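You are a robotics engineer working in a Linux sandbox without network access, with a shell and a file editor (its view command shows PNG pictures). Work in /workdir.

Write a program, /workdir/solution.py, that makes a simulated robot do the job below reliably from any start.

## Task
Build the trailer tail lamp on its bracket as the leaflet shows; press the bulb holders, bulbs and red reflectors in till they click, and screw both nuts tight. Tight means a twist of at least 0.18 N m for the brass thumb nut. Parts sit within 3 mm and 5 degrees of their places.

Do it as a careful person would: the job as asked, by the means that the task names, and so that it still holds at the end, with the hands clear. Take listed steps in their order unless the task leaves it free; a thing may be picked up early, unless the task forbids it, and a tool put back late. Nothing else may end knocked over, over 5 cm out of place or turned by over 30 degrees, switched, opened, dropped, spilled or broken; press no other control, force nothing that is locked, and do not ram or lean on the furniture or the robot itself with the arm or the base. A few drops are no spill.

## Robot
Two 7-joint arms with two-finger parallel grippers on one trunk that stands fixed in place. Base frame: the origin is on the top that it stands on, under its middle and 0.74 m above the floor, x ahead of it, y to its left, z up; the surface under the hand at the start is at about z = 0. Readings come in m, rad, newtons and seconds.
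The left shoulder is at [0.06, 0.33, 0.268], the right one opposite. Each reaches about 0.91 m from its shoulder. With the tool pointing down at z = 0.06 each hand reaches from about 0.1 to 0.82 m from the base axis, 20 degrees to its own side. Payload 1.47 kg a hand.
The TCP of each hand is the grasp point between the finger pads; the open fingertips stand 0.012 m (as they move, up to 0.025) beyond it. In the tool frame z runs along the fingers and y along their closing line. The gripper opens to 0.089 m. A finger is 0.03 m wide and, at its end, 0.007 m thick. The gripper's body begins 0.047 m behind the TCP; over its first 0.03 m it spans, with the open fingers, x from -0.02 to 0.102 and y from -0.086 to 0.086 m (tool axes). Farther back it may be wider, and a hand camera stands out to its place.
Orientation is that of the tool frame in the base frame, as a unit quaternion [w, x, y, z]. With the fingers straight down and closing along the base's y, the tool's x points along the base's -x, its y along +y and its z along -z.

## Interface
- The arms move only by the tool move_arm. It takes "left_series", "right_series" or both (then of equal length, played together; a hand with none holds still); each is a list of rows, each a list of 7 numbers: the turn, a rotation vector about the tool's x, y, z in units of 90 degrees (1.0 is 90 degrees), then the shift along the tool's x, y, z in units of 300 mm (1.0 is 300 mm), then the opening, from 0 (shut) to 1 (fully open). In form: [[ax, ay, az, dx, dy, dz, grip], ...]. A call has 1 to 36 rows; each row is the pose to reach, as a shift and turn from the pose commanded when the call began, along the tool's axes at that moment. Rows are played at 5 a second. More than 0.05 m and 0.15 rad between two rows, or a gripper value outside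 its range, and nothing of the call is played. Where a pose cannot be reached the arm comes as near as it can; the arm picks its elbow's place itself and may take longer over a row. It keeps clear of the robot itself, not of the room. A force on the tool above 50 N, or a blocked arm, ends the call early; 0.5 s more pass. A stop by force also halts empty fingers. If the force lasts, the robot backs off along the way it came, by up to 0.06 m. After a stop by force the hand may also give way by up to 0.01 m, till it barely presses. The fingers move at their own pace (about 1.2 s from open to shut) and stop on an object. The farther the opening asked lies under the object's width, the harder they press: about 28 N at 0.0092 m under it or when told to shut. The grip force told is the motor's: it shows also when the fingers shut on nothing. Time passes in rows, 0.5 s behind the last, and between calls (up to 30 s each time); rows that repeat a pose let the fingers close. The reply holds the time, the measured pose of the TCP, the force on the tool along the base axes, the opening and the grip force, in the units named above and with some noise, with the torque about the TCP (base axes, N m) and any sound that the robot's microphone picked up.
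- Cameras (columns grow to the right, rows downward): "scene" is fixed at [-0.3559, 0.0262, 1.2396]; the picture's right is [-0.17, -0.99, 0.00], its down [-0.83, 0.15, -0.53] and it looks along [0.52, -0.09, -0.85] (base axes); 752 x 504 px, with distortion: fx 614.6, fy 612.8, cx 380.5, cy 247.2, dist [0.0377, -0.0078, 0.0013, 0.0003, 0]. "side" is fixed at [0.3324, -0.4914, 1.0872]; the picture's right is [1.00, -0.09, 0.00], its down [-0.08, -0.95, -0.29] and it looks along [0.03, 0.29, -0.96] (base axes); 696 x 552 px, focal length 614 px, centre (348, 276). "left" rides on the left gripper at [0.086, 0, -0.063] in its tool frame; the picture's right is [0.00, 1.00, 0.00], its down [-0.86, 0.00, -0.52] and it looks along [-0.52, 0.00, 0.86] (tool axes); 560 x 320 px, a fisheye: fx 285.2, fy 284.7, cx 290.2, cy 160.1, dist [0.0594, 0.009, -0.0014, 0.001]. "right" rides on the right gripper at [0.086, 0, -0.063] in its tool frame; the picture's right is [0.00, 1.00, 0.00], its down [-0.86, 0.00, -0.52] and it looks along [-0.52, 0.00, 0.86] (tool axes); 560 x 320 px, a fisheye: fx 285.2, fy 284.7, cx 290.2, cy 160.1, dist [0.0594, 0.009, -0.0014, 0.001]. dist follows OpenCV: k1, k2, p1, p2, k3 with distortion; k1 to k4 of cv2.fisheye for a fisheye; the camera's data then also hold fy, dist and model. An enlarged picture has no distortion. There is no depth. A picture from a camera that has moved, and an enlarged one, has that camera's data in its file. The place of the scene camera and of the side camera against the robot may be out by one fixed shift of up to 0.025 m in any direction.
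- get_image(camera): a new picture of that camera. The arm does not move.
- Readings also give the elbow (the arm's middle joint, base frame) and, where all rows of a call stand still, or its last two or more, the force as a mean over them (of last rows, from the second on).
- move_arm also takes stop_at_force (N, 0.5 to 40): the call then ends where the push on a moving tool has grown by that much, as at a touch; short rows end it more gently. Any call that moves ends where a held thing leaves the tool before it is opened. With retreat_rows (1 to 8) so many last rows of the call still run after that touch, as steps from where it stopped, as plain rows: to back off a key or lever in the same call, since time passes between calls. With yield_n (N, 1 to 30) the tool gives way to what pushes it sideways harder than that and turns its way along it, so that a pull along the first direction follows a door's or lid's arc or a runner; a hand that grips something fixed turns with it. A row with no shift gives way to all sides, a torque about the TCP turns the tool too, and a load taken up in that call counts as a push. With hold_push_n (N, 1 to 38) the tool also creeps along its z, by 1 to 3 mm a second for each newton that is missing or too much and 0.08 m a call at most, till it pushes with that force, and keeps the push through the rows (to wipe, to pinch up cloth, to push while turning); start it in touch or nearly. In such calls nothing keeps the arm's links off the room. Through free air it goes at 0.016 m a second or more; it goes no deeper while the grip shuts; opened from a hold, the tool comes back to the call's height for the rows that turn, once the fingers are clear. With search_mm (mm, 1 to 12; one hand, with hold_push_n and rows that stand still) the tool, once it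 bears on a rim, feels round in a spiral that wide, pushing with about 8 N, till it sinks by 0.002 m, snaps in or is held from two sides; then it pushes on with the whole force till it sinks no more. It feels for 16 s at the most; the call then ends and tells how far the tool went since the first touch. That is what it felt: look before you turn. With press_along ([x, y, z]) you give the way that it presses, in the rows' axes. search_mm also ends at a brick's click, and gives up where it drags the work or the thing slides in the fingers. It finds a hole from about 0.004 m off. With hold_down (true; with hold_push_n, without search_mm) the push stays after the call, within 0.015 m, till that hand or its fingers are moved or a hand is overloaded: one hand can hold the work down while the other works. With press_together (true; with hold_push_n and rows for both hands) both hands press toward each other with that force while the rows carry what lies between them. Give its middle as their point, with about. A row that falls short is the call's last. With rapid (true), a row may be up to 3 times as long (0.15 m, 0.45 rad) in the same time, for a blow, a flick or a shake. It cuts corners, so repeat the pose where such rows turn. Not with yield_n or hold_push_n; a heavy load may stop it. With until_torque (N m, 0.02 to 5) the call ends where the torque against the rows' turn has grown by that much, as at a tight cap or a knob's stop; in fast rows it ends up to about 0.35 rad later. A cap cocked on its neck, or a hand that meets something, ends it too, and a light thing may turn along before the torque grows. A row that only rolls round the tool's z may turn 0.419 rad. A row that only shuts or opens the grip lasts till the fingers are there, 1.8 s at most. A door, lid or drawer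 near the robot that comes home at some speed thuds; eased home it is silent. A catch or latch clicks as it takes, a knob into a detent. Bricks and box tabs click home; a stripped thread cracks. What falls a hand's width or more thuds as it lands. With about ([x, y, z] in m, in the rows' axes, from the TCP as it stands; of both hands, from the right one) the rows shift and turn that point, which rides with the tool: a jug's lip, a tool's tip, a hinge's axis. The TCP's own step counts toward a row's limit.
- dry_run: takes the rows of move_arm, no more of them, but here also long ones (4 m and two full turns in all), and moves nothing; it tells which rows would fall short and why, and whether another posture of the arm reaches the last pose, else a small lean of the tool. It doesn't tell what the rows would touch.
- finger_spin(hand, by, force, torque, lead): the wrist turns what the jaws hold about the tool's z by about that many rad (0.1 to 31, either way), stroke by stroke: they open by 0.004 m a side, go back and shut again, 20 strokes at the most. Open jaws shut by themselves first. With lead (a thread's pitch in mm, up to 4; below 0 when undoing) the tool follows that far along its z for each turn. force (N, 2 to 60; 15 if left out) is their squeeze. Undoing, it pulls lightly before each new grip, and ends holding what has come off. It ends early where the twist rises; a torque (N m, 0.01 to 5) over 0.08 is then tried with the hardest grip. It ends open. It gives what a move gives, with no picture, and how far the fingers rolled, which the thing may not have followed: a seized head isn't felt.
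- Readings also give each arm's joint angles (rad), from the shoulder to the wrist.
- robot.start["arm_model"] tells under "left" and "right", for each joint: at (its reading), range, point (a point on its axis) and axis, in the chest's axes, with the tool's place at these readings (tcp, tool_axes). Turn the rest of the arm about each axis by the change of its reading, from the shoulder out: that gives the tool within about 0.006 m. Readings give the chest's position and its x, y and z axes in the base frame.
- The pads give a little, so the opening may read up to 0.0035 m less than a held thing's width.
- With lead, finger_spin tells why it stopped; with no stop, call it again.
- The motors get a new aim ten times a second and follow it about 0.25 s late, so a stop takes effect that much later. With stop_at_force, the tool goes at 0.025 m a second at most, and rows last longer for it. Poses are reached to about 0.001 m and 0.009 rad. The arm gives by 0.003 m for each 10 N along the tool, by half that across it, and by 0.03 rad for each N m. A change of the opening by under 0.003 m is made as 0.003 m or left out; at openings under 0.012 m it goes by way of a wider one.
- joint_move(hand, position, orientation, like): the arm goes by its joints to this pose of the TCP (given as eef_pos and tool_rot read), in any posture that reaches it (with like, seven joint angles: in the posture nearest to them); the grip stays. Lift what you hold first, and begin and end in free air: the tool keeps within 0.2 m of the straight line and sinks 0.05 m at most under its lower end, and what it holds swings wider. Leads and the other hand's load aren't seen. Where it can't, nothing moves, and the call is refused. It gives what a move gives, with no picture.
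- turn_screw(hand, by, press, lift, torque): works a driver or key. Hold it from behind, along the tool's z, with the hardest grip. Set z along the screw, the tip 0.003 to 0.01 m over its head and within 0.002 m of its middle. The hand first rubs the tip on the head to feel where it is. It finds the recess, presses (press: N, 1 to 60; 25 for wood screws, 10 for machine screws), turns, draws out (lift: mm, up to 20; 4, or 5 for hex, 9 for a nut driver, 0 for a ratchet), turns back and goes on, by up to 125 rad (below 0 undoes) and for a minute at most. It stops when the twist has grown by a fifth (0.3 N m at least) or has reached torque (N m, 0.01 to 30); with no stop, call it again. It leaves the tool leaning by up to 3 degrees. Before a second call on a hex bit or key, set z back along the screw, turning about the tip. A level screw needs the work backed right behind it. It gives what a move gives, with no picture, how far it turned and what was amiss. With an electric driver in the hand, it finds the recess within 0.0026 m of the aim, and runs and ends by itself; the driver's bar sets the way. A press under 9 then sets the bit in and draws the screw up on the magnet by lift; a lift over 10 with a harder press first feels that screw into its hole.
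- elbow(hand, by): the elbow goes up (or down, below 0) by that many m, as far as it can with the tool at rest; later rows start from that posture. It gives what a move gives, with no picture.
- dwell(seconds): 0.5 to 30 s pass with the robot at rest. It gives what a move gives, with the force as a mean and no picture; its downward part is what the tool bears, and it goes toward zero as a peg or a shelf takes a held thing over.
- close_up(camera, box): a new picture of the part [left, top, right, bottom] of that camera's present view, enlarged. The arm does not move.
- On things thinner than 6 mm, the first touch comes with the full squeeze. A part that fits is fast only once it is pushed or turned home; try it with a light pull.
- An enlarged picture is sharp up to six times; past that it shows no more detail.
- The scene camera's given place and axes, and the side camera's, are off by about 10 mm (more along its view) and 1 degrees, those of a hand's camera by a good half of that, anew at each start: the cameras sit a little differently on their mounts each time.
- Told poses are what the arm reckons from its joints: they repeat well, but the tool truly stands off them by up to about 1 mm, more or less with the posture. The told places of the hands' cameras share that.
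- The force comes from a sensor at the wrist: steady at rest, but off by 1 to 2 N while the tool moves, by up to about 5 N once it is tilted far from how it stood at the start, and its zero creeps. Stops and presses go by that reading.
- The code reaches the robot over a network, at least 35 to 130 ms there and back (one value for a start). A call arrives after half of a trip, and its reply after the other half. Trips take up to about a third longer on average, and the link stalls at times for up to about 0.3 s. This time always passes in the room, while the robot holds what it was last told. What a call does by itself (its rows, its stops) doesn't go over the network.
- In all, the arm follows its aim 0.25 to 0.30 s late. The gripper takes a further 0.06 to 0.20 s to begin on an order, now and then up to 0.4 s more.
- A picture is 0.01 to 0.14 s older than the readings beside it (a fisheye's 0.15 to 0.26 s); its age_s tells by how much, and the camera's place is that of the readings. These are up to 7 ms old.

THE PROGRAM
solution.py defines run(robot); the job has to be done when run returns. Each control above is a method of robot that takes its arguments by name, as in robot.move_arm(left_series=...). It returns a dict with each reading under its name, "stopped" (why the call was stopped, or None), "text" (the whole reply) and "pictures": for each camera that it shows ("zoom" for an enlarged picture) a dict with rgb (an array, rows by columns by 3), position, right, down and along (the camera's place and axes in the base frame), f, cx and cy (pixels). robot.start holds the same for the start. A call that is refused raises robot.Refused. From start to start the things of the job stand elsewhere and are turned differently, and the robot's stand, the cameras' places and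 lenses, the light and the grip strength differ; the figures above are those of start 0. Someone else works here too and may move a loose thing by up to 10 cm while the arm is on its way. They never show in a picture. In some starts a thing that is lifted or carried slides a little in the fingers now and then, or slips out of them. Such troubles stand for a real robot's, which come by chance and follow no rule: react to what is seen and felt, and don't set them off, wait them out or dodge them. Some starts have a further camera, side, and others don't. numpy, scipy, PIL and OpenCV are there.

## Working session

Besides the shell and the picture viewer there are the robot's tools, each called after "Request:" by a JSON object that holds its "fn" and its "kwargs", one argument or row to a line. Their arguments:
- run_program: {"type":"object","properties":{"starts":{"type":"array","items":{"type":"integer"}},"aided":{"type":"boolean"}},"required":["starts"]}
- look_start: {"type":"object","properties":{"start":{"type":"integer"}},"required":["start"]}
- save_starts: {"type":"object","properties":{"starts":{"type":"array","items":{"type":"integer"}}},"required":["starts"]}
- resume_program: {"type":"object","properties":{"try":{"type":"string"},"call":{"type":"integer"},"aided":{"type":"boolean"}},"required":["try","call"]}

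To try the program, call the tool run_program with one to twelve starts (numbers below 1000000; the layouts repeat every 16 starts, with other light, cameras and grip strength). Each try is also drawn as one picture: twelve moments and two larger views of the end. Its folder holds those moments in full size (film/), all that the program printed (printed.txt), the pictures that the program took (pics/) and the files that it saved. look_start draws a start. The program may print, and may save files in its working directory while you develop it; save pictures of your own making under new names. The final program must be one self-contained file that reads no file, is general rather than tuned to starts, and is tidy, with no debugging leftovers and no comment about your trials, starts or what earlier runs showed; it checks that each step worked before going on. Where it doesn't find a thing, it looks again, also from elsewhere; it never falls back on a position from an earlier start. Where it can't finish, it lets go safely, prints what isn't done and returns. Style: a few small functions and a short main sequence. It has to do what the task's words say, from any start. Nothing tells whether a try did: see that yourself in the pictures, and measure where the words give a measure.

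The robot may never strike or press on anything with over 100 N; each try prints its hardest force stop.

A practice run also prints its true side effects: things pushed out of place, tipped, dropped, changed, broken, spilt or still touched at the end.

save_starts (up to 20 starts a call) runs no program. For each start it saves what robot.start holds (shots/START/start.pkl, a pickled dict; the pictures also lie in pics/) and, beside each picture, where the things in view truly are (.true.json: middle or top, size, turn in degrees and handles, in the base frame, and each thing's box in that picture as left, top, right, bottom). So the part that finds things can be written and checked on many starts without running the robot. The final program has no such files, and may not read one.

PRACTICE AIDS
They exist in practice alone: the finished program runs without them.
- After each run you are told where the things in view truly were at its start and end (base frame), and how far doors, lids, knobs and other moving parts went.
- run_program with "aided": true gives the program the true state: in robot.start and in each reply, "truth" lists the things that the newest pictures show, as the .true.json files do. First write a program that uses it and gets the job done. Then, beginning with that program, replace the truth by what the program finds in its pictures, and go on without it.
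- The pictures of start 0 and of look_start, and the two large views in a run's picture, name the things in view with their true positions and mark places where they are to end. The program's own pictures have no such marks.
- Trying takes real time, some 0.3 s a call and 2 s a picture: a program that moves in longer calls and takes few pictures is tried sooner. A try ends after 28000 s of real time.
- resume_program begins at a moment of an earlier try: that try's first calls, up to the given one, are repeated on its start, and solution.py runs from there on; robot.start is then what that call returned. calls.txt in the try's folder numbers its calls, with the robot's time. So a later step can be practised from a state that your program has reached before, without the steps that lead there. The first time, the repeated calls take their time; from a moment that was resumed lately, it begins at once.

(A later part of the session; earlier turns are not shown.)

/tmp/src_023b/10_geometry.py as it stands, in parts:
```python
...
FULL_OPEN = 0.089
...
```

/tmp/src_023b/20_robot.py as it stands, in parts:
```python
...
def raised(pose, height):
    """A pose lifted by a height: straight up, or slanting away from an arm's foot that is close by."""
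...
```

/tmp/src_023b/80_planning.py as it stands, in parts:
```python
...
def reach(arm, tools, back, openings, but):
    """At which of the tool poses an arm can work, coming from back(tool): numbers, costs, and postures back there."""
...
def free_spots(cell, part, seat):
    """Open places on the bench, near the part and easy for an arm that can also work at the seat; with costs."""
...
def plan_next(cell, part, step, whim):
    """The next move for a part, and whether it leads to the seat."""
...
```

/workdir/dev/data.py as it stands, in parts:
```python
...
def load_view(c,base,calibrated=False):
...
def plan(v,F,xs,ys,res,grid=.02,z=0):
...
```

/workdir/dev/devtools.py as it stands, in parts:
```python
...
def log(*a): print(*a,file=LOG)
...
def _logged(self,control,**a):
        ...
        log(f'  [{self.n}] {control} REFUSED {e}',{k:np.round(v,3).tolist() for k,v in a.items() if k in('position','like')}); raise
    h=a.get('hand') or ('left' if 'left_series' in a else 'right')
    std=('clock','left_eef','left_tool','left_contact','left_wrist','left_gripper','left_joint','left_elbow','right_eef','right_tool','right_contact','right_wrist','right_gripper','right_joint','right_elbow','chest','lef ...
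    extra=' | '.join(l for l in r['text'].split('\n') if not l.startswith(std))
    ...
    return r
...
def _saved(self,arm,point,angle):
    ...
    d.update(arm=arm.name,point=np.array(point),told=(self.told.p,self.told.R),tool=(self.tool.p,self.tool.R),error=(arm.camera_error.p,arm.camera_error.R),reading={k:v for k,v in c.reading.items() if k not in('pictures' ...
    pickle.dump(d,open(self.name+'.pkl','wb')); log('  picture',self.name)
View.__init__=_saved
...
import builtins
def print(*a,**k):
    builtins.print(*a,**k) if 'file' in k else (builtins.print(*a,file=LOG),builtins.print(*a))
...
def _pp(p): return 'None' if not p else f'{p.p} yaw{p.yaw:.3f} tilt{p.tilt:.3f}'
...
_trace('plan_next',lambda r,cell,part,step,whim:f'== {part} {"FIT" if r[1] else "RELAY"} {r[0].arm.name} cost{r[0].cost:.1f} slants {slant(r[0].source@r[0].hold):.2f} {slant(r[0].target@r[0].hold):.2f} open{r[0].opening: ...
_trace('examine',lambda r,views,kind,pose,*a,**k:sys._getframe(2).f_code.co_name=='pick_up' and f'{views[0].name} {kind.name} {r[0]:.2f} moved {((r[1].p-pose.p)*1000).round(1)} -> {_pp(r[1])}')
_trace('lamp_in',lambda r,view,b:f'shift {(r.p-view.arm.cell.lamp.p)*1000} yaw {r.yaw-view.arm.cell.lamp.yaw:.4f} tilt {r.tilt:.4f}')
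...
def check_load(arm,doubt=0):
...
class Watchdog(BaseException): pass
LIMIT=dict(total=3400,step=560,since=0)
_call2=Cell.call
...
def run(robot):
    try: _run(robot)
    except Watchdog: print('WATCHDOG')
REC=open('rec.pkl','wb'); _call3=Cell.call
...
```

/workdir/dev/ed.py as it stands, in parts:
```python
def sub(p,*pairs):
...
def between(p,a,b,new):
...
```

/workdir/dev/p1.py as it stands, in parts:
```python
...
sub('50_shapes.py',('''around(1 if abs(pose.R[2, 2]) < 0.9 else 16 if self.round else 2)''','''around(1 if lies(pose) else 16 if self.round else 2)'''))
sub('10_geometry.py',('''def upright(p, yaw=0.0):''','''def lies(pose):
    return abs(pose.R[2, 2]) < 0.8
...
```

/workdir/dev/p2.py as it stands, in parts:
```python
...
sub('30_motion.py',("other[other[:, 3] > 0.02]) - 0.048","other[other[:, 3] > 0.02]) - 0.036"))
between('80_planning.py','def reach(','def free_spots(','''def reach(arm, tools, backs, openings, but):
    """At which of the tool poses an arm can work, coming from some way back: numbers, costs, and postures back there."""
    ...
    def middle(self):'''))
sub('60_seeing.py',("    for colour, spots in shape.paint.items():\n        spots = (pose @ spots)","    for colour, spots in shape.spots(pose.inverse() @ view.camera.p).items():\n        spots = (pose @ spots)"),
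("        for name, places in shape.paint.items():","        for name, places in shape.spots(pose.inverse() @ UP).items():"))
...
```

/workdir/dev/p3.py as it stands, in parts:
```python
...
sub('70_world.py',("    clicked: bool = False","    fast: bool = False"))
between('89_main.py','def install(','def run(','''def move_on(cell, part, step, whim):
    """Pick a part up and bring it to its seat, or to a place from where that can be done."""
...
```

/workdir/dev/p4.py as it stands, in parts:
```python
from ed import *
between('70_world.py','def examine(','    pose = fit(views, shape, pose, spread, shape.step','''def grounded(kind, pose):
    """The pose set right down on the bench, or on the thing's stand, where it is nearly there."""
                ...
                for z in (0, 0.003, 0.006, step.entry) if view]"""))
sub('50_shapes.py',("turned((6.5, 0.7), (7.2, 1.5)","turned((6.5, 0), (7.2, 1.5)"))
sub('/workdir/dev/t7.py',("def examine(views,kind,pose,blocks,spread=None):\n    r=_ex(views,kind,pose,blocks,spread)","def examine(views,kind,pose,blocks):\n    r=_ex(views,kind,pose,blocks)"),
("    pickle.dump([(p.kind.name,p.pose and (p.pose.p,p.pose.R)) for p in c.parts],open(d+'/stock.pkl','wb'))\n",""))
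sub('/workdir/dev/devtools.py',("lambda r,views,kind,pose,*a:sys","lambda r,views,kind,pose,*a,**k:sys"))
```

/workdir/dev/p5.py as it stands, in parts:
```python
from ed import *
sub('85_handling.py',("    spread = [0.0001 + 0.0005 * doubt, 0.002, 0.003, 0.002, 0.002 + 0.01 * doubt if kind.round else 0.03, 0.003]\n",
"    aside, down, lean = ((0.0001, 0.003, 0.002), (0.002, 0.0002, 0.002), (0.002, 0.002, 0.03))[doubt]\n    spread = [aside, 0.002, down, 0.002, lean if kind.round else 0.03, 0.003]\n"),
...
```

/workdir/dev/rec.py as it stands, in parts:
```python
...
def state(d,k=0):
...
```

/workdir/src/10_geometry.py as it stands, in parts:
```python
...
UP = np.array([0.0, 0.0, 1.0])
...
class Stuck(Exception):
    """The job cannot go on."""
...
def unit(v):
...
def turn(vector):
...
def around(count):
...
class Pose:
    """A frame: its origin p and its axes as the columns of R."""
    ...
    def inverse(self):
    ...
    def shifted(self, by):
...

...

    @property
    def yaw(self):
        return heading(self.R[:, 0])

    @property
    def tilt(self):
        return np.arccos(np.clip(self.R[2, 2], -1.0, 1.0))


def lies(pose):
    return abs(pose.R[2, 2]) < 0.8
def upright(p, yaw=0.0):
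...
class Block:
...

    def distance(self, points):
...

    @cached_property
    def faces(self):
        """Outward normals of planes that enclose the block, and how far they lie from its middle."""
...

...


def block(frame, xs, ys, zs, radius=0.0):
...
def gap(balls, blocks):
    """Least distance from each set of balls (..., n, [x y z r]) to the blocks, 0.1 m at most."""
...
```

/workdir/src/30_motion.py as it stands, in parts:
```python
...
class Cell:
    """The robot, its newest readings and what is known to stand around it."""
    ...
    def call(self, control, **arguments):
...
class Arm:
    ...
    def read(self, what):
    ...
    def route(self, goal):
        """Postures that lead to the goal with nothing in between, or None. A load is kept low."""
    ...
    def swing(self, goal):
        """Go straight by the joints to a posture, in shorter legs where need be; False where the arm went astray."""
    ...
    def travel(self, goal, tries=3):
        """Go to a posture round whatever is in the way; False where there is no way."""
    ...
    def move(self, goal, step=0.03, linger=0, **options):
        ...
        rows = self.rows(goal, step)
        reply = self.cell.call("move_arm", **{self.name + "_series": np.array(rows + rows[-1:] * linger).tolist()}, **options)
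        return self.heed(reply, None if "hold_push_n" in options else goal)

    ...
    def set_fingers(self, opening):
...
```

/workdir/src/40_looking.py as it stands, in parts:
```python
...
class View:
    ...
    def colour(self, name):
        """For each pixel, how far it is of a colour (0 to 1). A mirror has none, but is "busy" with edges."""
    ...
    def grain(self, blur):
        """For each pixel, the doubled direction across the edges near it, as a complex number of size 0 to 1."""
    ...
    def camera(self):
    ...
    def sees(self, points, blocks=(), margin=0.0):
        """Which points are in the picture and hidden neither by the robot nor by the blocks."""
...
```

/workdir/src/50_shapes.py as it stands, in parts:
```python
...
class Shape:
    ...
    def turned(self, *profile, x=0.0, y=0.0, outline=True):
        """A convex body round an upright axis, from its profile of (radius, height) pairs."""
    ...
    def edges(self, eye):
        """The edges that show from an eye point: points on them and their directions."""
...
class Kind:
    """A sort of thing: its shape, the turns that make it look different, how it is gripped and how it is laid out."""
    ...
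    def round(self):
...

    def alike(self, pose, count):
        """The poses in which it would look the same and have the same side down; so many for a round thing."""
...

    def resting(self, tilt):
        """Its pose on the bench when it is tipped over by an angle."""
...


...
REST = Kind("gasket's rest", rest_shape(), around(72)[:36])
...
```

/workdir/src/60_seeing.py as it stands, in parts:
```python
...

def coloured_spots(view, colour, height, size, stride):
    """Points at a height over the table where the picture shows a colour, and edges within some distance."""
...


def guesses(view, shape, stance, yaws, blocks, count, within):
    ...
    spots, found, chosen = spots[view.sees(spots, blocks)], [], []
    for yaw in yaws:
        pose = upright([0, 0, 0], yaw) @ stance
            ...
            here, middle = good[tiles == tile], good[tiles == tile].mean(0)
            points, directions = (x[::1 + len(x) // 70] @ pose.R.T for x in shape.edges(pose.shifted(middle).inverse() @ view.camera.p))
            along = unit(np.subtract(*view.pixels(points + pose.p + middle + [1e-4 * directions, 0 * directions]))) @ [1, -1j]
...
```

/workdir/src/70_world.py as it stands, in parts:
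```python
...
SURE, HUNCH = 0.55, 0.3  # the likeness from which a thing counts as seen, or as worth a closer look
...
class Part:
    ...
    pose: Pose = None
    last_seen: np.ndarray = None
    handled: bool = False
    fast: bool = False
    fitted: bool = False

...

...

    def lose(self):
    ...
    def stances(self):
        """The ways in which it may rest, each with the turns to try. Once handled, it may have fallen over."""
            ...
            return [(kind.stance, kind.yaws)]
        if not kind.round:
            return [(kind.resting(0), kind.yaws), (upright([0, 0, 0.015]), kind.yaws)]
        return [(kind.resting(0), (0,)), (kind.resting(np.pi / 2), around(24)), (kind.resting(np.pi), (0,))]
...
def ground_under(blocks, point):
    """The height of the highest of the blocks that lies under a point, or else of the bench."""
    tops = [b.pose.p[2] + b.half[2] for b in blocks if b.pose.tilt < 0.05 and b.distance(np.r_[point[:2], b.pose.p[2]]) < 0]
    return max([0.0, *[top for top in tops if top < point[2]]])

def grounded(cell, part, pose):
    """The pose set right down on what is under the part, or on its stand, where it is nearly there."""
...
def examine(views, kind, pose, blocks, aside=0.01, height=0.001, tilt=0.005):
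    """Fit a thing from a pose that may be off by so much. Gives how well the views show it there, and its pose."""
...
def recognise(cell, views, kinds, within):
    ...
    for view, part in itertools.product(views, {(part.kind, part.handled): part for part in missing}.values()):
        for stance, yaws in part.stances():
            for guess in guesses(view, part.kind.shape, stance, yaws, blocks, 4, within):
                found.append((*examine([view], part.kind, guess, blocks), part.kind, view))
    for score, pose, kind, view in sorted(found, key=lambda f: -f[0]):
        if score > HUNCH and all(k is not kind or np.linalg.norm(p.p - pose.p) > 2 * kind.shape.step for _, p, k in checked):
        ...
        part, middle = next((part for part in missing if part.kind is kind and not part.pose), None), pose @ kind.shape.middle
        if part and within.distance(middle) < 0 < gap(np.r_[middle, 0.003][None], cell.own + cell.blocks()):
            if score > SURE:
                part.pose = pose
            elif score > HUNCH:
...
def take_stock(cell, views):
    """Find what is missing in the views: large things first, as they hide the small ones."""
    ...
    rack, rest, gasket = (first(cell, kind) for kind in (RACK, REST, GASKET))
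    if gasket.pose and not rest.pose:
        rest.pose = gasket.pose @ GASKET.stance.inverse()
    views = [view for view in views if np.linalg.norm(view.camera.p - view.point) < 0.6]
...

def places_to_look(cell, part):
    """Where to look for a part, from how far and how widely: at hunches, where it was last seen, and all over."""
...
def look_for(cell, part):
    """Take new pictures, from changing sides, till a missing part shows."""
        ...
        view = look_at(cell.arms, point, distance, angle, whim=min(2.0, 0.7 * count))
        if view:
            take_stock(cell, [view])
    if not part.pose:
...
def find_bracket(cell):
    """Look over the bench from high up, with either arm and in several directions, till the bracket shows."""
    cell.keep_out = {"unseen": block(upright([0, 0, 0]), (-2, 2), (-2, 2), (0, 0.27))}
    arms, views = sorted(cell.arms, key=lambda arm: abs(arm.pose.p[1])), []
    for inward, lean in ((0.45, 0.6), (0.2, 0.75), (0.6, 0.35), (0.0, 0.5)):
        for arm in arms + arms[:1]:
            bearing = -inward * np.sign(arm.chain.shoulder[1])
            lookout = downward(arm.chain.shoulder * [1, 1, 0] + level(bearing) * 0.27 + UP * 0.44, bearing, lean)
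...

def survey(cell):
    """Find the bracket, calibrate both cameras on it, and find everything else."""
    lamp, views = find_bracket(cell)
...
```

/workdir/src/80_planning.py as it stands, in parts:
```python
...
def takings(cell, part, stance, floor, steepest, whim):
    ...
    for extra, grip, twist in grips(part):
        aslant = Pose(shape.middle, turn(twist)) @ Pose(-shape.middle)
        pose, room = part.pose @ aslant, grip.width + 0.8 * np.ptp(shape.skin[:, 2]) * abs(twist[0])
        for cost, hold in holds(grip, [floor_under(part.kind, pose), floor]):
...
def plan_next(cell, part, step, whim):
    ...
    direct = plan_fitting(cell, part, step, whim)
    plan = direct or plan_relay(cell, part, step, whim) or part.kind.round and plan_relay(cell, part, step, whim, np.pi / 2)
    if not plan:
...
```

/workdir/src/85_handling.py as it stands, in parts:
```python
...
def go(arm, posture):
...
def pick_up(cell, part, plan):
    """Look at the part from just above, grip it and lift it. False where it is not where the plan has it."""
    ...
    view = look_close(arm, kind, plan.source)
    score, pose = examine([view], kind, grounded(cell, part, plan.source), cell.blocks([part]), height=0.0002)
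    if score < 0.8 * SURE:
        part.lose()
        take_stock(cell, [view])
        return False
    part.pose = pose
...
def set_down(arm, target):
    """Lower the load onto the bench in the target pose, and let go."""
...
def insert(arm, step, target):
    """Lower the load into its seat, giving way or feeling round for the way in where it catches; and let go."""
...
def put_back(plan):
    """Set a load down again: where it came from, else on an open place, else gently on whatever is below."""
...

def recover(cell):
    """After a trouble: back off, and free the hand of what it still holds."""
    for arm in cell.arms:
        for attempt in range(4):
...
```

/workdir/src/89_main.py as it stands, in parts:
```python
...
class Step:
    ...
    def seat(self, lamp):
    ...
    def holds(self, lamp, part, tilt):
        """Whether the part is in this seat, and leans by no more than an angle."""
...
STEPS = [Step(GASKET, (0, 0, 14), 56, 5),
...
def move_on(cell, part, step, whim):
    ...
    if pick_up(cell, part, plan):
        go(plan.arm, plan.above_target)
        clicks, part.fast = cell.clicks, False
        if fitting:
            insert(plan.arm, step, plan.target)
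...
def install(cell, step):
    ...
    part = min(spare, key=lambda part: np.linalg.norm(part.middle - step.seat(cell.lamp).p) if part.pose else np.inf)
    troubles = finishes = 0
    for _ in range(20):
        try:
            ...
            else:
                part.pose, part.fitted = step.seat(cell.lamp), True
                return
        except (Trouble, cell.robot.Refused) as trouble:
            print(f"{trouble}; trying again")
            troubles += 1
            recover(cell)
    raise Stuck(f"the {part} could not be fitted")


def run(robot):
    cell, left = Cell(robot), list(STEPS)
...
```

```bash
cd /workdir/dev && cp -r ../src /tmp/src_024pre && python3 - <<'E'
exec(open('ed.py').read())
sub('10_geometry.py',('''    @cached_property
    def faces(self):''','''    @property
    def top(self):
        return self.pose.p[2] + self.half[2]

    def under(self, points):
        """For which points the block is level and lies straight below or above."""
        return (self.distance(points * [1, 1, 0] + UP * self.pose.p[2]) < 0) & (abs(self.pose.R[2, 2]) > 0.998)

    @cached_property
    def faces(self):'''))
sub('50_shapes.py',('''    def alike(self, pose, count):''','''    @property
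    def flat(self):
        width, _, height = np.ptp(self.shape.skin, axis=0)
        return height < 0.2 * width

    def alike(self, pose, count):'''),
('''    def resting(self, tilt):''','''    def turned(self, pose, by):
        """A pose turned about the thing's middle, in its own axes."""
        return pose @ Pose(self.shape.middle, turn(by)) @ Pose(-self.shape.middle)

    def resting(self, tilt):'''))
between('60_seeing.py','def coloured_spots','    for yaw in yaws:','''def coloured_rays(view, colour, size, stride):
    """Rays down to where the picture shows a colour, and edges within some distance; each falls by one."""
    wide = int(size * view.scale) + 1
    patch = cv2.dilate(view.colour(colour), np.ones((2 * stride + 1,) * 2)) > 0.5
    patch &= cv2.blur(np.abs(view.grain(1.0)), (wide, wide)) > 0.12
    rays = view.rays(np.argwhere(patch[::stride, ::stride])[:, ::-1] * stride)
    rays = rays[unit(rays)[:, 2] < -0.45]
    return rays / -rays[:, 2:]


def guesses(view, shape, stance, yaws, blocks, count, within, floors=()):
    """Rough poses for a thing that rests in a stance on the bench or on a floor: where its colours and edges suit the picture."""
    (colour, main), eye = next(iter(shape.paint.items())), view.camera.p
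    size, stride = np.ptp(shape.skin, axis=0).max(), max(1, round(0.9 * shape.step * view.scale))
    anchor = main[np.argmin(np.linalg.norm(main - main.mean(0), axis=1))]
    rays, fall = coloured_rays(view, colour, min(2 * size, 0.11), stride), eye[2] - (stance @ anchor)[2]
    spots = eye + rays * fall
    for floor in sorted(floors, key=lambda b: b.top):
        higher = eye + rays * (fall - max(0.0, floor.top - (stance @ shape.skin)[:, 2].min()))
        spots = np.where(floor.under(higher)[:, None], higher, spots)
    spots = spots[within.distance(spots) < 0]
    spots, found, chosen = spots[view.sees(spots, blocks)], [], []
''')
sub('60_seeing.py',('shape.edges(pose.shifted(middle).inverse() @ view.camera.p))','shape.edges(pose.shifted(middle).inverse() @ eye))'))
sub('70_world.py',
('''    last_seen: np.ndarray = None
    handled''','''    last_seen: np.ndarray = None
    seat: Pose = None
    handled'''),
('''        if not kind.round:
            return [(kind.resting(0), kind.yaws), (upright([0, 0, 0.015]), kind.yaws)]''','''        if kind.flat:
            return [(kind.stance, kind.yaws), (kind.resting(0), kind.yaws)]'''),
('''    tops = [b.pose.p[2] + b.half[2] for b in blocks if b.pose.tilt < 0.05 and b.distance(np.r_[point[:2], b.pose.p[2]]) < 0]
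    return max([0.0, *[top for top in tops if top < point[2]]])''','''    return max([0.0, *[b.top for b in blocks if b.under(point) and b.top < point[2]]])'''),
('''        for stance, yaws in part.stances():
            for guess in guesses(view, part.kind.shape, stance, yaws, blocks, 4, within):
                found.append((*examine([view], part.kind, guess, blocks), part.kind, view))
''','''        floors = [b for b in blocks if part.handled and not b.radius]
        poses = [pose for stance, yaws in part.stances() for pose in guesses(view, part.kind.shape, stance, yaws, blocks, 4, within, floors)]
        found += [(*examine([view], part.kind, pose, blocks), part.kind, view) for pose in filter(None, [*poses, part.seat])]
'''),
('''        if part and within.distance(middle) < 0 < gap(np.r_[middle, 0.003][None], cell.own + cell.blocks()):
''','''        seated = part and part.seat and np.linalg.norm(pose.p - part.seat.p) < 0.006
        if seated or part and within.distance(middle) < 0 < gap(np.r_[middle, 0.001][None], cell.own + cell.blocks()):
'''),
('''    if gasket.pose and not rest.pose:
''','''    if gasket.pose and not gasket.handled and not rest.pose:
'''),
('''def places_to_look(cell, part):''','''def update(cell, view):
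    """Forget the places of loose things that a view shows to be gone, and find what is missing in it."""
    for part in cell.parts:
        if part.pose and not part.fitted and (part.kind.grip or part.kind is REST):
            blocks = cell.blocks([part])
            if view.sees(part.pose @ part.kind.shape.skin, blocks).mean() > 0.8 and examine([view], part.kind, part.pose, blocks)[0] < HUNCH:
                part.lose()
                part.handled = True
    take_stock(cell, [view])


def places_to_look(cell, part):'''),
('''        if view:
            take_stock(cell, [view])''','''        if view:
            update(cell, view)'''),
('''    cell.keep_out = {"unseen": block(upright([0, 0, 0]), (-2, 2), (-2, 2), (0, 0.27))}
    arms, views = sorted(cell.arms, key=lambda arm: abs(arm.pose.p[1])), []
''','''    cell.keep_out = {"unseen": block(upright([0, 0, 0]), (-2, 2), (-2, 2), (0, 0.27))}
    arms, views = sorted(cell.arms, key=lambda arm: abs(arm.pose.p[1])), []
    for arm in arms:
        arm.rest, arm.camera_error = None, Pose(np.zeros(3))
'''))
sub('80_planning.py',
('''        aslant = Pose(shape.middle, turn(twist)) @ Pose(-shape.middle)
''','''        aslant = part.kind.turned(Pose(np.zeros(3)), twist)
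'''),
('or part.kind.round and plan_relay','or not part.kind.flat and plan_relay'))
sub('85_handling.py',
('''    score, pose = examine([view], kind, grounded(cell, part, plan.source), cell.blocks([part]), height=0.0002)
    if score < 0.8 * SURE:
        part.lose()
        take_stock(cell, [view])
''','''    poses = [plan.source] + [kind.turned(plan.source, [0, np.pi, 0])] * (part.handled and not kind.flat)
    score, pose = max((examine([view], kind, grounded(cell, part, p), cell.blocks([part]), height=0.0002) for p in poses), key=lambda f: f[0])
    if score < 0.8 * SURE:
        part.lose()
        update(cell, view)
'''))
sub('89_main.py',
('''    troubles = finishes = 0
''','''    part.seat, troubles, finishes = step.seat(cell.lamp), 0, 0
'''),
('''                part.pose, part.fitted = step.seat(cell.lamp), True''','''                part.pose, part.fitted = part.seat, True'''),
('''            print(f"{trouble}; trying again")
            troubles += 1
            recover(cell)
''','''            troubles += 1
            recover(cell, trouble)
'''),
('''def run(robot):''','''def get_bearings(cell):
    for _ in range(3):
        try:
            return survey(cell)
        except (Trouble, cell.robot.Refused) as trouble:
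            recover(cell, trouble)
    raise Stuck("the bench could not be surveyed")


def run(robot):'''),
('''        survey(cell)
        while left''','''        get_bearings(cell)
        while left'''))
sub('85_handling.py',('''def recover(cell):
    """After a trouble: back off, and free the hand of what it still holds."""
''','''def recover(cell, trouble):
    """After a trouble: back off, and free the hand of what it still holds."""
    print(f"{trouble}; trying again")
'''))
sub('/workdir/dev/devtools.py',('step=560','step=1100'),("sys._getframe(2).f_code.co_name=='pick_up'","'pick_up' in(sys._getframe(2).f_code.co_name,sys._getframe(3).f_code.co_name)"))
E
cat > t50.py <<'E'
"""scores of each kind at its still empty seat"""
exec(open('rec.py').read())
from multiprocessing import Pool
def job(run):
    d='/workdir/runs/'+run; L=open(d+'/log.txt').read().split('#### STEP ')[1:]; out={}
    names=[re.findall(r'picture (v\d+)',x) for x in L]
    for k in range(1,len(L)):
        c=state(run,k); st=STEPS[k]; seat=st.seat(c.lamp); best=0
        ok=[n for j in range(max(0,k-3),k) for n in names[j][-1:]]
        for n in ok:
            v=load_view(c,f'{d}/{n}',True); bl=c.blocks()
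            s,p=examine([v],st.kind,seat,bl)
            if np.linalg.norm(p.p-seat.p)<.006: best=max(best,s)
        out[k]=best
    return run[-2:],' '.join(f'{int(100*s):2d}' for s in out.values())
print('  ',' '.join(s.kind.name.split()[-1][:2] for s in STEPS[1:]))
with Pool(2) as p:
    for r in p.imap(job,[f'023_start{s}' for s in(64,74,75,77,78,79)]): print(*r)
E
export OMP_NUM_THREADS=1 OPENBLAS_NUM_THREADS=1; timeout 500 python3 t50.py
```

```text
   ho ho ho cu cu cu bu bu bu le le le co wa wa nu nu re re
64  2  4 16  5 10 19 13 21  8 50 30  2  9  5  3  5  6  1  2
74  3  6 17  6  8 11  5 25 26 29 26 29 17  6  5  6  4  2  2
75  3  5 19 11 10 10 19 10 35 34 32 27  2  0  3  5  4  3  3
77  2  3 11  7  8 12  8  7  9 30 46 34  6  0  4  5  5  1  2
78  3  4 17 10  8  7 11 44  7 46 17 30  9  0  5  5  5  2  1
79  3  2  4 11  7  9  8 35  6 23 49 25  7  1  1  5  5  2  1
```

```bash
cd /workdir/runs; cat 023_*/log.txt 020_*/log.txt | grep "^check_seat" | python3 -c "
import sys,re,collections
D=collections.defaultdict(list)
for l in sys.stdin:
    m=re.match(r'check_seat: (.*?) (\{.*\})',l)
    if m:
        d=eval(m[2]); D[m[1]].append(max(list(d.values())[0]) if d else -1)
for k,v in D.items(): print(k,sorted(v))"
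```

```text
gasket [0.87, 0.89, 0.92, 0.93, 0.94, 0.94, 0.95, 0.95, 0.95, 0.96, 0.96, 0.97, 0.97]
orange holder [0.82, 0.83, 0.83, 0.83, 0.83, 0.83, 0.85, 0.85, 0.85, 0.86, 0.86, 0.86, 0.87, 0.88, 0.88, 0.89, 0.9, 0.9, 0.9, 0.9, 0.91, 0.92, 0.93, 0.94]
red holder [0.81, 0.82, 0.82, 0.83, 0.83, 0.84, 0.84, 0.84, 0.86, 0.86, 0.86, 0.86, 0.87, 0.87, 0.87, 0.88, 0.88, 0.89, 0.92, 0.92, 0.93, 0.93, 0.94, 0.94]
white holder [0.77, 0.8, 0.81, 0.81, 0.84, 0.84, 0.84, 0.84, 0.86, 0.86, 0.87, 0.87, 0.88, 0.88, 0.88, 0.88, 0.88, 0.89, 0.89, 0.89, 0.9, 0.9, 0.9, 0.9, 0.91, 0.92, 0.94]
cup [0.71, 0.79, 0.81, 0.82, 0.83, 0.83, 0.84, 0.85, 0.86, 0.86, 0.87, 0.87, 0.87, 0.87, 0.87, 0.87, 0.87, 0.88, 0.88, 0.89, 0.89, 0.89, 0.9, 0.9, 0.9, 0.9, 0.91, 0.91, 0.91, 0.91, 0.92, 0.93, 0.93, 0.94, 0.94, 0.95]
orange bulb [0.6, 0.74, 0.75, 0.77, 0.79, 0.8, 0.82, 0.82, 0.83, 0.84, 0.85, 0.85, 0.85, 0.85, 0.86, 0.87, 0.88, 0.88, 0.88, 0.88, 0.89, 0.9, 0.9, 0.9]
red bulb [0.69, 0.76, 0.79, 0.81, 0.81, 0.84, 0.84, 0.84, 0.85, 0.85, 0.85, 0.86, 0.86, 0.86, 0.88, 0.88, 0.88, 0.88, 0.89, 0.9, 0.91, 0.93]
white bulb [0.62, 0.62, 0.62, 0.63, 0.66, 0.68, 0.68, 0.69, 0.69, 0.69, 0.7, 0.72, 0.72, 0.73, 0.74, 0.76, 0.76, 0.76, 0.77, 0.78, 0.79, 0.83]
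orange lens [0.79, 0.79, 0.82, 0.84, 0.84, 0.85, 0.85, 0.85, 0.86, 0.91, 0.91]
red lens [0.68, 0.72, 0.73, 0.75, 0.76, 0.77, 0.78, 0.79, 0.8, 0.81, 0.85]
white lens [0.79, 0.8, 0.8, 0.81, 0.83, 0.83, 0.84, 0.85, 0.85, 0.86, 0.88]
cover [0.65, 0.66, 0.66, 0.68, 0.75, 0.78, 0.8, 0.8, 0.81, 0.81, 0.84]
washer [0.37, 0.4, 0.43, 0.43, 0.47, 0.48, 0.48, 0.49, 0.49, 0.5, 0.51, 0.51, 0.52, 0.52, 0.53, 0.53, 0.54, 0.58, 0.6, 0.62, 0.66, 0.86]
nut [0.73, 0.73, 0.75, 0.76, 0.76, 0.76, 0.77, 0.77, 0.78, 0.78, 0.78, 0.78, 0.79, 0.79, 0.79, 0.79, 0.79, 0.79, 0.8, 0.8, 0.8, 0.8, 0.8, 0.81, 0.81, 0.81, 0.82, 0.82, 0.82, 0.82, 0.83, 0.83, 0.84, 0.85, 0.85, 0.86, 0.86, 0.88, 0.88, 0.91]
reflector [0.77, 0.83, 0.83, 0.84, 0.86, 0.88, 0.88, 0.92, 0.92, 0.92, 0.92, 0.92, 0.93, 0.93, 0.93, 0.94, 0.95, 0.95, 0.96, 0.96, 0.96, 0.96, 0.96, 0.96, 0.96, 0.96, 0.96, 0.96, 0.96, 0.96, 0.96, 0.97, 0.97, 0.97, 0.97, 0.97]
```

```bash
cd /workdir/dev && python3 - <<'E'
exec(open('ed.py').read())
sub('70_world.py',('            if score > SURE:\n                part.pose = pose','            if score > SURE + 0.08 * bool(seated):\n                part.pose = pose'))
sub('89_main.py',
('''    part.seat, troubles, finishes = step.seat(cell.lamp), 0, 0
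''','''    troubles = finishes = 0
'''),
('part.pose, part.fitted = part.seat, True','part.pose, part.fitted = step.seat(cell.lamp), True'),
('''        go(plan.arm, plan.above_target)
        clicks, part.fast = cell.clicks, False
''','''        part.seat, part.fast, clicks = step.seat(cell.lamp), False, cell.clicks
        go(plan.arm, plan.above_target)
'''))
sub('/workdir/dev/devtools.py',
("    pickle.dump(d,open(self.name+'.pkl','wb'))","    d['world']=[(p.pose and (p.pose.p,p.pose.R),p.last_seen,p.handled,p.fast,p.fitted) for p in c.parts]; d['truth']=getattr(c,'truth',None)\n    pickle.dump(d,open(self.name+'.pkl','wb'))"),
("    h=a.get('hand') or ('left' if 'left_series' in a else 'right')\n    std","    if r.get('truth'): self.truth=r['truth']\n    h=a.get('hand') or ('left' if 'left_series' in a else 'right')\n    std"))
E
cat > drop.py <<'E'
# practice only: let go of the load on the way, to exercise the recovery
RNG=np.random.default_rng()
def fumble(arm,plan):
    a=arm.aim; b=arm.chain.poses(plan.above_target[None])[0]; way=b.p-a.p; n=np.linalg.norm(way[:2])
    mode=RNG.choice(['lift','early','early','late'])
    if mode=='late':
        nodes=arm.route(plan.above_target)
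        if nodes:
            for q in nodes[:-1]: arm.swing(q)
            arm.swing(arm.joints+(nodes[-1]-arm.joints)*RNG.uniform(.4,.95))
    by=unit(way*[1,1,0])*.05+UP*.02 if mode=='early' else UP*.005
    rows=np.array(arm.rows(arm.aim.shifted(by),.012)); rows[1:,6]=min(1,(plan.width+.012)/FULL_OPEN); rows=np.r_[rows,rows[-1:].repeat(3,0)]
    if mode!='early': rows[:,6]=rows[-1,6]
    part=arm.load; log(f'@@@@ DROP {part} {mode} from {arm.pose@arm.in_hand.p}')
    arm.cell.call('move_arm',**{arm.name+'_series':rows.tolist()}); arm.aim=arm.pose; arm.hover=None
    arm.set_fingers(0)
E
cat > e14.py <<'E'
_ptl=places_to_look
def places_to_look(cell,part): return itertools.islice(_ptl(cell,part),9) if part.handled else _ptl(cell,part)
def rescue(cell,part,step):
    dropped=False; troubles=0
    for _ in range(9):
        try:
            look_for(cell,part)
            log('@@ at',_pp(part.pose),part.middle)
            if dropped and step.holds(cell.lamp,part,.16): log('@@ in its seat')
            plan,fitting=plan_next(cell,part,step,.3*troubles); arm=plan.arm; arm.plan=plan
            if pick_up(cell,part,plan):
                if not dropped:
                    dropped=True; part.seat=step.seat(cell.lamp); fumble(arm,plan)
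                if fitting:
                    stance=part.kind.resting(0); spots=itertools.islice(free_spots(cell,part,plan.source),8)
                    targets=[upright(s,y)@stance for s,_ in spots for y in around(12)]
                    n,c,q=reach(arm,[t@plan.hold for t in targets],lambda t:raised(t,.06),(plan.width+.009,),[part])
                    if len(n) and arm.travel(q[np.argmin(c)]):
                        check_load(arm,2); set_down(arm,targets[n[np.argmin(c)]])
                    else: put_back(plan)
                    return 'OK'
                go(arm,plan.above_target); set_down(arm,plan.target)
        except (Trouble,cell.robot.Refused) as t:
            troubles+=1; recover(cell,t)
    return 'LOOP'
def run(robot):
    LIMIT.update(total=2600,step=9999); cell=Cell(robot)
    try:
        get_bearings(cell); done=set()
        order=[2,4,7,10,14,16,18,3,5,8,11,15,17,19,1,6,9,12]; RNG.shuffle(order); order.insert(RNG.integers(4,12),0); order.insert(RNG.integers(4,12),13)
        for k in order:
            step=STEPS[k]; spare=[p for p in cell.parts if p.kind is step.kind and id(p) not in done and p.pose]
            if not spare: continue
            part=spare[0]; done.add(id(part)); t=cell.reading['clock']; log(f'#### STEP {k} {part} at call {cell.n} clock {t:.0f}')
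            try: r=rescue(cell,part,step)
            except Stuck as e:
                r=f'STUCK {e}'
                if not part.pose: part.kind=Kind('gone',part.kind.shape); part.handled=False
            log(f'@@@@ RESULT {part}: {r} in {cell.reading["clock"]-t:.0f}s')
    except Watchdog: print('WATCHDOG')
E
sed -i 's/^def print(\*a,\*\*k):/QUIET=[]\ndef print(*a,**k):\n    if QUIET and "file" not in k: return builtins.print(*a,file=LOG)/' devtools.py; echo "QUIET.append(1)" >> e14.py
./mk.sh dev/drop.py dev/e14.py && echo ok
```

```text
ok
```

Request:
{"fn": "run_program", "kwargs": {
  "starts": [80,81,83,84,88,89],
  "aided": true
}}

```text
start 80: the program crashed; ended at 730 s after 423 calls; force stops 0; side effects: tl gasket is still touched; picture: runs/024_start80/film.png
truly, at the start (base frame, m): blue lamp gasket middle [0.244, -0.003, 0.014], turned 45.0 degrees; black lamp cover middle [0.494, -0.444, 0.017], turned 46.0 degrees; chrome reflector cup middle [0.558, -0.513, 0.013], turned 77.0 degrees; orange lamp lens middle [0.296, -0.3, 0.019], turned -13.0 degrees; chrome reflector cup middle [0.709, -0.322, 0.013], turned 171.0 degrees; red lamp lens middle [0.617, -0.46, 0.019], turned 41.0 degrees; chrome reflector cup middle [0.58, -0.246, 0.013], turned 93.0 degrees; white lamp lens middle [0.718, -0.504, 0.019], turned -156.0 degrees; nylon washer middle [0.14, 0.082, 0.02], turned -41.0 degrees; nylon washer middle [0.178, 0.049, 0.02], turned -41.0 degrees; orange bulb holder middle [0.061, -0.223, 0.014], turned 153.0 degrees; orange lamp bulb middle [0.178, -0.163, 0.009], turned -148.0 degrees; red bulb holder middle [0.448, -0.063, 0.014], turned -76.0 degrees; red lamp bulb middle [0.207, -0.327, 0.009], turned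 -140.0 degrees; white bulb holder middle [-0.03, 0.078, 0.014], turned -9.0 degrees; white lamp bulb middle [0.255, -0.208, 0.01], turned 18.0 degrees
truly, at the end (base frame, m): blue lamp gasket middle [0.254, -0.016, 0.074], turned 45.0 degrees; black lamp cover middle [0.367, -0.594, 0.017], turned 30.0 degrees; chrome reflector cup middle [0.633, -0.554, 0.013], turned 152.0 degrees; orange lamp lens middle [0.297, -0.298, 0.019], turned -104.0 degrees; chrome reflector cup middle [0.705, -0.258, 0.013], turned -114.0 degrees; red lamp lens middle [0.649, -0.651, 0.019], turned 86.0 degrees; chrome reflector cup middle [0.58, -0.246, 0.013], turned 93.0 degrees; white lamp lens middle [0.718, -0.504, 0.019], turned -156.0 degrees; nylon washer middle [0.14, 0.082, 0.02], turned -41.0 degrees; nylon washer middle [0.178, 0.049, 0.02], turned -41.0 degrees; orange bulb holder middle [0.061, -0.223, 0.014], turned 153.0 degrees; orange lamp bulb middle [0.494, -0.694, 0.022], turned 28.0 degrees; red bulb holder middle [0.448, -0.063, 0.014], turned -76.0 degrees; red lamp bulb middle [0.564, -0.623, 0.022], turned -144.0 degrees; white bulb holder middle [0.298, 0.186, 0.014], turned -69.0 degrees; white lamp bulb middle [0.693, -0.383, 0.022], turned 121.0 degrees
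Traceback (most recent call last):
  File "solution.py", line 1913, in run
    try: r=rescue(cell,part,step)
           ~~~~~~^^^^^^^^^^^^^^^^
  File "solution.py", line 1895, in rescue
    n,c,q=reach(arm,[t@plan.hold for t in targets],lambda t:raised(t,.06),(plan.width+.009,),[part])
          ~~~~~^^^^^^^^^^^^^^^^^^^^^^^^^^^^^^^^^^^^^^^^^^^^^^^^^^^^^^^^^^^^^^^^^^^^^^^^^^^^^^^^^^^^^
  File "solution.py", line 1308, in reach
    q, numbers = arm.postures(tools)
                 ~~~~~~~~~~~~^^^^^^^
  File "solution.py", line 373, in postures
    numbers, rough = zip(*[(k, q) for k, pose in enumerate(poses) for q in self.chain.guesses(pose, swivels)])
    ^^^^^^^^^^^^^^
ValueError: not enough values to unpack (expected 2, got 0)

start 81: the program ran to its end; ended at 2312 s after 1069 calls; force stops 0; side effects: none; picture: runs/024_start81/film.png
truly, at the start (base frame, m): blue lamp gasket middle [0.202, -0.024, 0.014], turned 4.0 degrees; black lamp cover middle [0.22, -0.475, 0.017], turned 0.0 degrees; chrome reflector cup middle [0.328, -0.393, 0.013], turned 112.0 degrees; orange lamp lens middle [0.197, -0.566, 0.019], turned -3.0 degrees; chrome reflector cup middle [0.058, -0.668, 0.013], turned -103.0 degrees; red lamp lens middle [-0.039, -0.39, 0.019], turned 48.0 degrees; chrome reflector cup middle [0.401, -0.653, 0.013], turned -56.0 degrees; white lamp lens middle [0.234, -0.692, 0.019], turned -89.0 degrees; nylon washer middle [0.094, 0.118, 0.02], turned -94.0 degrees; nylon washer middle [0.091, 0.068, 0.02], turned -94.0 degrees; orange bulb holder middle [-0.044, -0.188, 0.014], turned 79.0 degrees; orange lamp bulb middle [0.215, 0.114, 0.01], turned -80.0 degrees; red bulb holder middle [0.363, 0.118, 0.014], turned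 -74.0 degrees; red lamp bulb middle [0.153, -0.155, 0.013], turned -139.0 degrees; white bulb holder middle [0.327, -0.182, 0.014], turned 162.0 degrees; white lamp bulb middle [-0.077, 0.066, 0.009], turned 175.0 degrees
truly, at the end (base frame, m): blue lamp gasket middle [0.203, -0.024, 0.014], turned 3.0 degrees; black lamp cover middle [-0.108, -0.753, 0.017], turned 60.0 degrees; chrome reflector cup middle [0.412, -0.55, 0.013], turned 39.0 degrees; orange lamp lens middle [0.192, -0.591, 0.019], turned -63.0 degrees; chrome reflector cup middle [0.065, -0.655, 0.013], turned -102.0 degrees; red lamp lens middle [0.335, -0.753, 0.019], turned 136.0 degrees; chrome reflector cup middle [0.511, -0.589, 0.013], turned 114.0 degrees; white lamp lens middle [0.331, -0.47, 0.019], turned 132.0 degrees; nylon washer middle [0.099, 0.091, 0.008], turned -107.0 degrees; nylon washer middle [0.15, 0.007, 0.011], turned -98.0 degrees; orange bulb holder middle [0.329, 0.212, 0.014], turned 125.0 degrees; orange lamp bulb middle [0.53, 0.111, 0.022], turned -78.0 degrees; red bulb holder middle [0.391, 0.171, 0.014], turned 153.0 degrees; red lamp bulb middle [0.408, 0.271, 0.022], turned -48.0 degrees; white bulb holder middle [0.452, 0.11, 0.014], turned -103.0 degrees; white lamp bulb middle [0.288, 0.29, 0.022], turned -50.0 degrees
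solution.py:1502: RuntimeWarning: Mean of empty slice.
  found.append((match_edges(view, kind.shape, pose, 0.0005, ())[2].mean() - 10 * np.linalg.norm(pose.p - held.p), pose))
  ret = ret.dtype.type(ret / rcount)
solution.py:1816: RuntimeWarning: Mean of empty slice.
  log(f'check_load: {v.name} shift {((a.p-b.p)*1000).round(1)} turn {turn_vector(a.R@b.R.T).round(3)} edges {match_edges(v,arm.load.kind.shape,arm.pose@a,.0005,())[2].mean():.2f}'); return v

start 83: the program ran to its end; ended at 1671 s after 964 calls; force stops 0; side effects: none; picture: runs/024_start83/film.png
truly, at the start (base frame, m): blue lamp gasket middle [0.582, 0.318, 0.014], turned -45.0 degrees; black lamp cover middle [0.21, 0.079, 0.017], turned -46.0 degrees; chrome reflector cup middle [-0.001, 0.177, 0.013], turned 22.0 degrees; orange lamp lens middle [0.205, 0.277, 0.019], turned 161.0 degrees; chrome reflector cup middle [0.463, 0.039, 0.013], turned -133.0 degrees; red lamp lens middle [0.162, -0.023, 0.019], turned 134.0 degrees; chrome reflector cup middle [0.318, -0.289, 0.013], turned -135.0 degrees; white lamp lens middle [0.105, -0.191, 0.019], turned 100.0 degrees; nylon washer middle [0.573, 0.502, 0.02], turned -135.0 degrees; nylon washer middle [0.537, 0.467, 0.02], turned -135.0 degrees; orange bulb holder middle [0.845, 0.335, 0.014], turned 18.0 degrees; orange lamp bulb middle [0.361, 0.453, 0.01], turned -36.0 degrees; red bulb holder middle [0.314, 0.234, 0.014], turned -40.0 degrees; red lamp bulb middle [0.876, 0.15, 0.009], turned -65.0 degrees; white bulb holder middle [0.482, 0.491, 0.014], turned 152.0 degrees; white lamp bulb middle [0.71, 0.373, 0.009], turned -167.0 degrees
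truly, at the end (base frame, m): blue lamp gasket middle [0.577, 0.31, 0.014], turned -42.0 degrees; black lamp cover middle [0.31, 0.538, 0.017], turned 180.0 degrees; chrome reflector cup middle [0.212, 0.043, 0.013], turned -103.0 degrees; orange lamp lens middle [0.453, 0.057, 0.019], turned -15.0 degrees; chrome reflector cup middle [0.34, -0.055, 0.013], turned -148.0 degrees; red lamp lens middle [0.215, -0.109, 0.019], turned -60.0 degrees; chrome reflector cup middle [0.262, -0.118, 0.013], turned -153.0 degrees; white lamp lens middle [0.127, -0.126, 0.019], turned 97.0 degrees; nylon washer middle [0.598, 0.507, 0.008], turned -53.0 degrees; nylon washer middle [0.543, 0.467, 0.02], turned -142.0 degrees; orange bulb holder middle [0.821, 0.312, 0.014], turned 34.0 degrees; orange lamp bulb middle [0.362, 0.453, 0.009], turned -28.0 degrees; red bulb holder middle [0.326, 0.325, 0.014], turned -60.0 degrees; red lamp bulb middle [0.397, 0.0, 0.022], turned -37.0 degrees; white bulb holder middle [0.494, 0.581, 0.014], turned -122.0 degrees; white lamp bulb middle [0.579, 0.186, 0.022], turned 103.0 degrees

start 84: the program ran to its end; ended at 1603 s after 865 calls; force stops 0; side effects: none; picture: runs/024_start84/film.png
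truly, at the start (base frame, m): blue lamp gasket middle [0.362, 0.428, 0.014], turned 2.0 degrees; black lamp cover middle [0.473, -0.127, 0.017], turned -92.0 degrees; chrome reflector cup middle [0.102, -0.241, 0.013], turned 105.0 degrees; orange lamp lens middle [0.224, -0.049, 0.019], turned -153.0 degrees; chrome reflector cup middle [0.192, -0.16, 0.013], turned -156.0 degrees; red lamp lens middle [0.189, 0.051, 0.019], turned -163.0 degrees; chrome reflector cup middle [0.479, 0.213, 0.013], turned -67.0 degrees; white lamp lens middle [0.36, -0.186, 0.019], turned 15.0 degrees; nylon washer middle [0.25, 0.56, 0.02], turned -90.0 degrees; nylon washer middle [0.25, 0.51, 0.02], turned -90.0 degrees; orange bulb holder middle [0.238, 0.325, 0.014], turned 149.0 degrees; orange lamp bulb middle [0.383, 0.637, 0.01], turned 99.0 degrees; red bulb holder middle [0.503, 0.675, 0.014], turned 163.0 degrees; red lamp bulb middle [0.448, 0.562, 0.009], turned -4.0 degrees; white bulb holder middle [0.353, 0.59, 0.014], turned -16.0 degrees; white lamp bulb middle [0.142, 0.501, 0.009], turned 152.0 degrees
truly, at the end (base frame, m): blue lamp gasket middle [0.363, 0.409, 0.014], turned 2.0 degrees; black lamp cover middle [0.08, 0.701, 0.017], turned 90.0 degrees; chrome reflector cup middle [0.442, -0.081, 0.013], turned -45.0 degrees; orange lamp lens middle [0.22, -0.06, 0.019], turned -36.0 degrees; chrome reflector cup middle [0.192, -0.146, 0.013], turned -144.0 degrees; red lamp lens middle [0.138, 0.029, 0.019], turned 45.0 degrees; chrome reflector cup middle [0.461, 0.319, 0.013], turned 19.0 degrees; white lamp lens middle [0.3, -0.14, 0.019], turned -135.0 degrees; nylon washer middle [0.295, 0.494, 0.018], turned 158.0 degrees; nylon washer middle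 [0.25, 0.51, 0.02], turned -90.0 degrees; orange bulb holder middle [0.299, 0.291, 0.017], turned 174.0 degrees; orange lamp bulb middle [0.221, 0.741, 0.022], turned 91.0 degrees; red bulb holder middle [0.401, 0.66, 0.014], turned 72.0 degrees; red lamp bulb middle [0.461, 0.581, 0.022], turned 4.0 degrees; white bulb holder middle [0.201, 0.661, 0.014], turned 149.0 degrees; white lamp bulb middle [0.342, -0.041, 0.022], turned -40.0 degrees

start 88: the program ran to its end; ended at 1878 s after 1031 calls; force stops 0; side effects: tl lens stop is still touched; picture: runs/024_start88/film.png
truly, at the start (base frame, m): blue lamp gasket middle [0.37, 0.175, 0.014], turned 0.0 degrees; black lamp cover middle [0.37, -0.275, 0.017], turned 0.0 degrees; chrome reflector cup middle [0.198, -0.104, 0.013], turned -145.0 degrees; orange lamp lens middle [0.375, -0.447, 0.019], turned 80.0 degrees; chrome reflector cup middle [0.541, -0.356, 0.013], turned -111.0 degrees; red lamp lens middle [0.182, -0.276, 0.019], turned 78.0 degrees; chrome reflector cup middle [0.251, -0.391, 0.013], turned 126.0 degrees; white lamp lens middle [0.527, -0.462, 0.019], turned -157.0 degrees; nylon washer middle [0.25, 0.31, 0.02], turned -90.0 degrees; nylon washer middle [0.25, 0.26, 0.02], turned -90.0 degrees; orange bulb holder middle [0.192, 0.269, 0.014], turned -166.0 degrees; orange lamp bulb middle [0.461, -0.002, 0.009], turned -107.0 degrees; red bulb holder middle [0.294, 0.372, 0.014], turned -73.0 degrees; red lamp bulb middle [0.424, 0.309, 0.009], turned -88.0 degrees; white bulb holder middle [0.691, 0.34, 0.014], turned -53.0 degrees; white lamp bulb middle [0.504, 0.405, 0.009], turned 167.0 degrees
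truly, at the end (base frame, m): blue lamp gasket middle [0.37, 0.176, 0.014], turned 0.0 degrees; black lamp cover middle [0.139, -0.63, 0.017], turned 60.0 degrees; chrome reflector cup middle [0.204, -0.09, 0.013], turned -143.0 degrees; orange lamp lens middle [0.321, -0.511, 0.019], turned 110.0 degrees; chrome reflector cup middle [0.42, -0.43, 0.013], turned 99.0 degrees; red lamp lens middle [0.121, -0.258, 0.021], turned 164.0 degrees; chrome reflector cup middle [0.42, -0.549, 0.013], turned -24.0 degrees; white lamp lens middle [0.594, -0.41, 0.019], turned -73.0 degrees; nylon washer middle [0.248, 0.293, 0.02], turned -88.0 degrees; nylon washer middle [0.254, 0.225, 0.008], turned -78.0 degrees; orange bulb holder middle [0.204, -0.091, 0.014], turned -78.0 degrees; orange lamp bulb middle [0.381, -0.33, 0.022], turned -59.0 degrees; red bulb holder middle [0.401, 0.291, 0.014], turned -103.0 degrees; red lamp bulb middle [0.521, 0.448, 0.022], turned -71.0 degrees; white bulb holder middle [0.681, 0.369, 0.014], turned 88.0 degrees; white lamp bulb middle [0.581, 0.389, 0.022], turned -57.0 degrees

start 89: the program ran to its end; ended at 1828 s after 1015 calls; force stops 0; side effects: none; picture: runs/024_start89/film.png
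truly, at the start (base frame, m): blue lamp gasket middle [0.32, 0.175, 0.014], turned 0.0 degrees; black lamp cover middle [0.137, -0.058, 0.017], turned 107.0 degrees; chrome reflector cup middle [0.314, -0.286, 0.013], turned -91.0 degrees; orange lamp lens middle [0.151, -0.416, 0.019], turned 113.0 degrees; chrome reflector cup middle [0.173, -0.289, 0.013], turned -92.0 degrees; red lamp lens middle [0.415, -0.168, 0.019], turned -171.0 degrees; chrome reflector cup middle [0.417, -0.291, 0.013], turned 180.0 degrees; white lamp lens middle [0.448, -0.427, 0.019], turned 82.0 degrees; nylon washer middle [0.24, 0.345, 0.02], turned -74.0 degrees; nylon washer middle [0.253, 0.296, 0.02], turned -74.0 degrees; orange bulb holder middle [0.443, 0.233, 0.014], turned 175.0 degrees; orange lamp bulb middle [0.173, 0.409, 0.01], turned -136.0 degrees; red bulb holder middle [0.508, 0.352, 0.014], turned 37.0 degrees; red lamp bulb middle [0.323, 0.44, 0.009], turned 11.0 degrees; white bulb holder middle [0.406, 0.1, 0.014], turned -8.0 degrees; white lamp bulb middle [0.428, 0.021, 0.009], turned 95.0 degrees
truly, at the end (base frame, m): blue lamp gasket middle [0.319, 0.159, 0.014], turned -1.0 degrees; black lamp cover middle [0.169, -0.63, 0.017], turned -120.0 degrees; chrome reflector cup middle [0.428, -0.053, 0.013], turned -42.0 degrees; orange lamp lens middle [0.369, -0.53, 0.019], turned 8.0 degrees; chrome reflector cup middle [0.15, -0.13, 0.013], turned -137.0 degrees; red lamp lens middle [0.464, -0.084, 0.023], turned 33.0 degrees; chrome reflector cup middle [0.414, -0.278, 0.013], turned -175.0 degrees; white lamp lens middle [0.515, -0.42, 0.019], turned 80.0 degrees; nylon washer middle [0.244, 0.338, 0.02], turned -71.0 degrees; nylon washer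 middle [0.629, -0.33, 0.002], turned -129.0 degrees; orange bulb holder middle [0.35, 0.25, 0.014], turned 174.0 degrees; orange lamp bulb middle [0.49, 0.329, 0.022], turned 74.0 degrees; red bulb holder middle [0.582, 0.192, 0.015], turned 56.0 degrees; red lamp bulb middle [0.471, 0.49, 0.022], turned -34.0 degrees; white bulb holder middle [0.41, 0.09, 0.014], turned 108.0 degrees; white lamp bulb middle [0.611, -0.431, 0.022], turned 112.0 degrees
```

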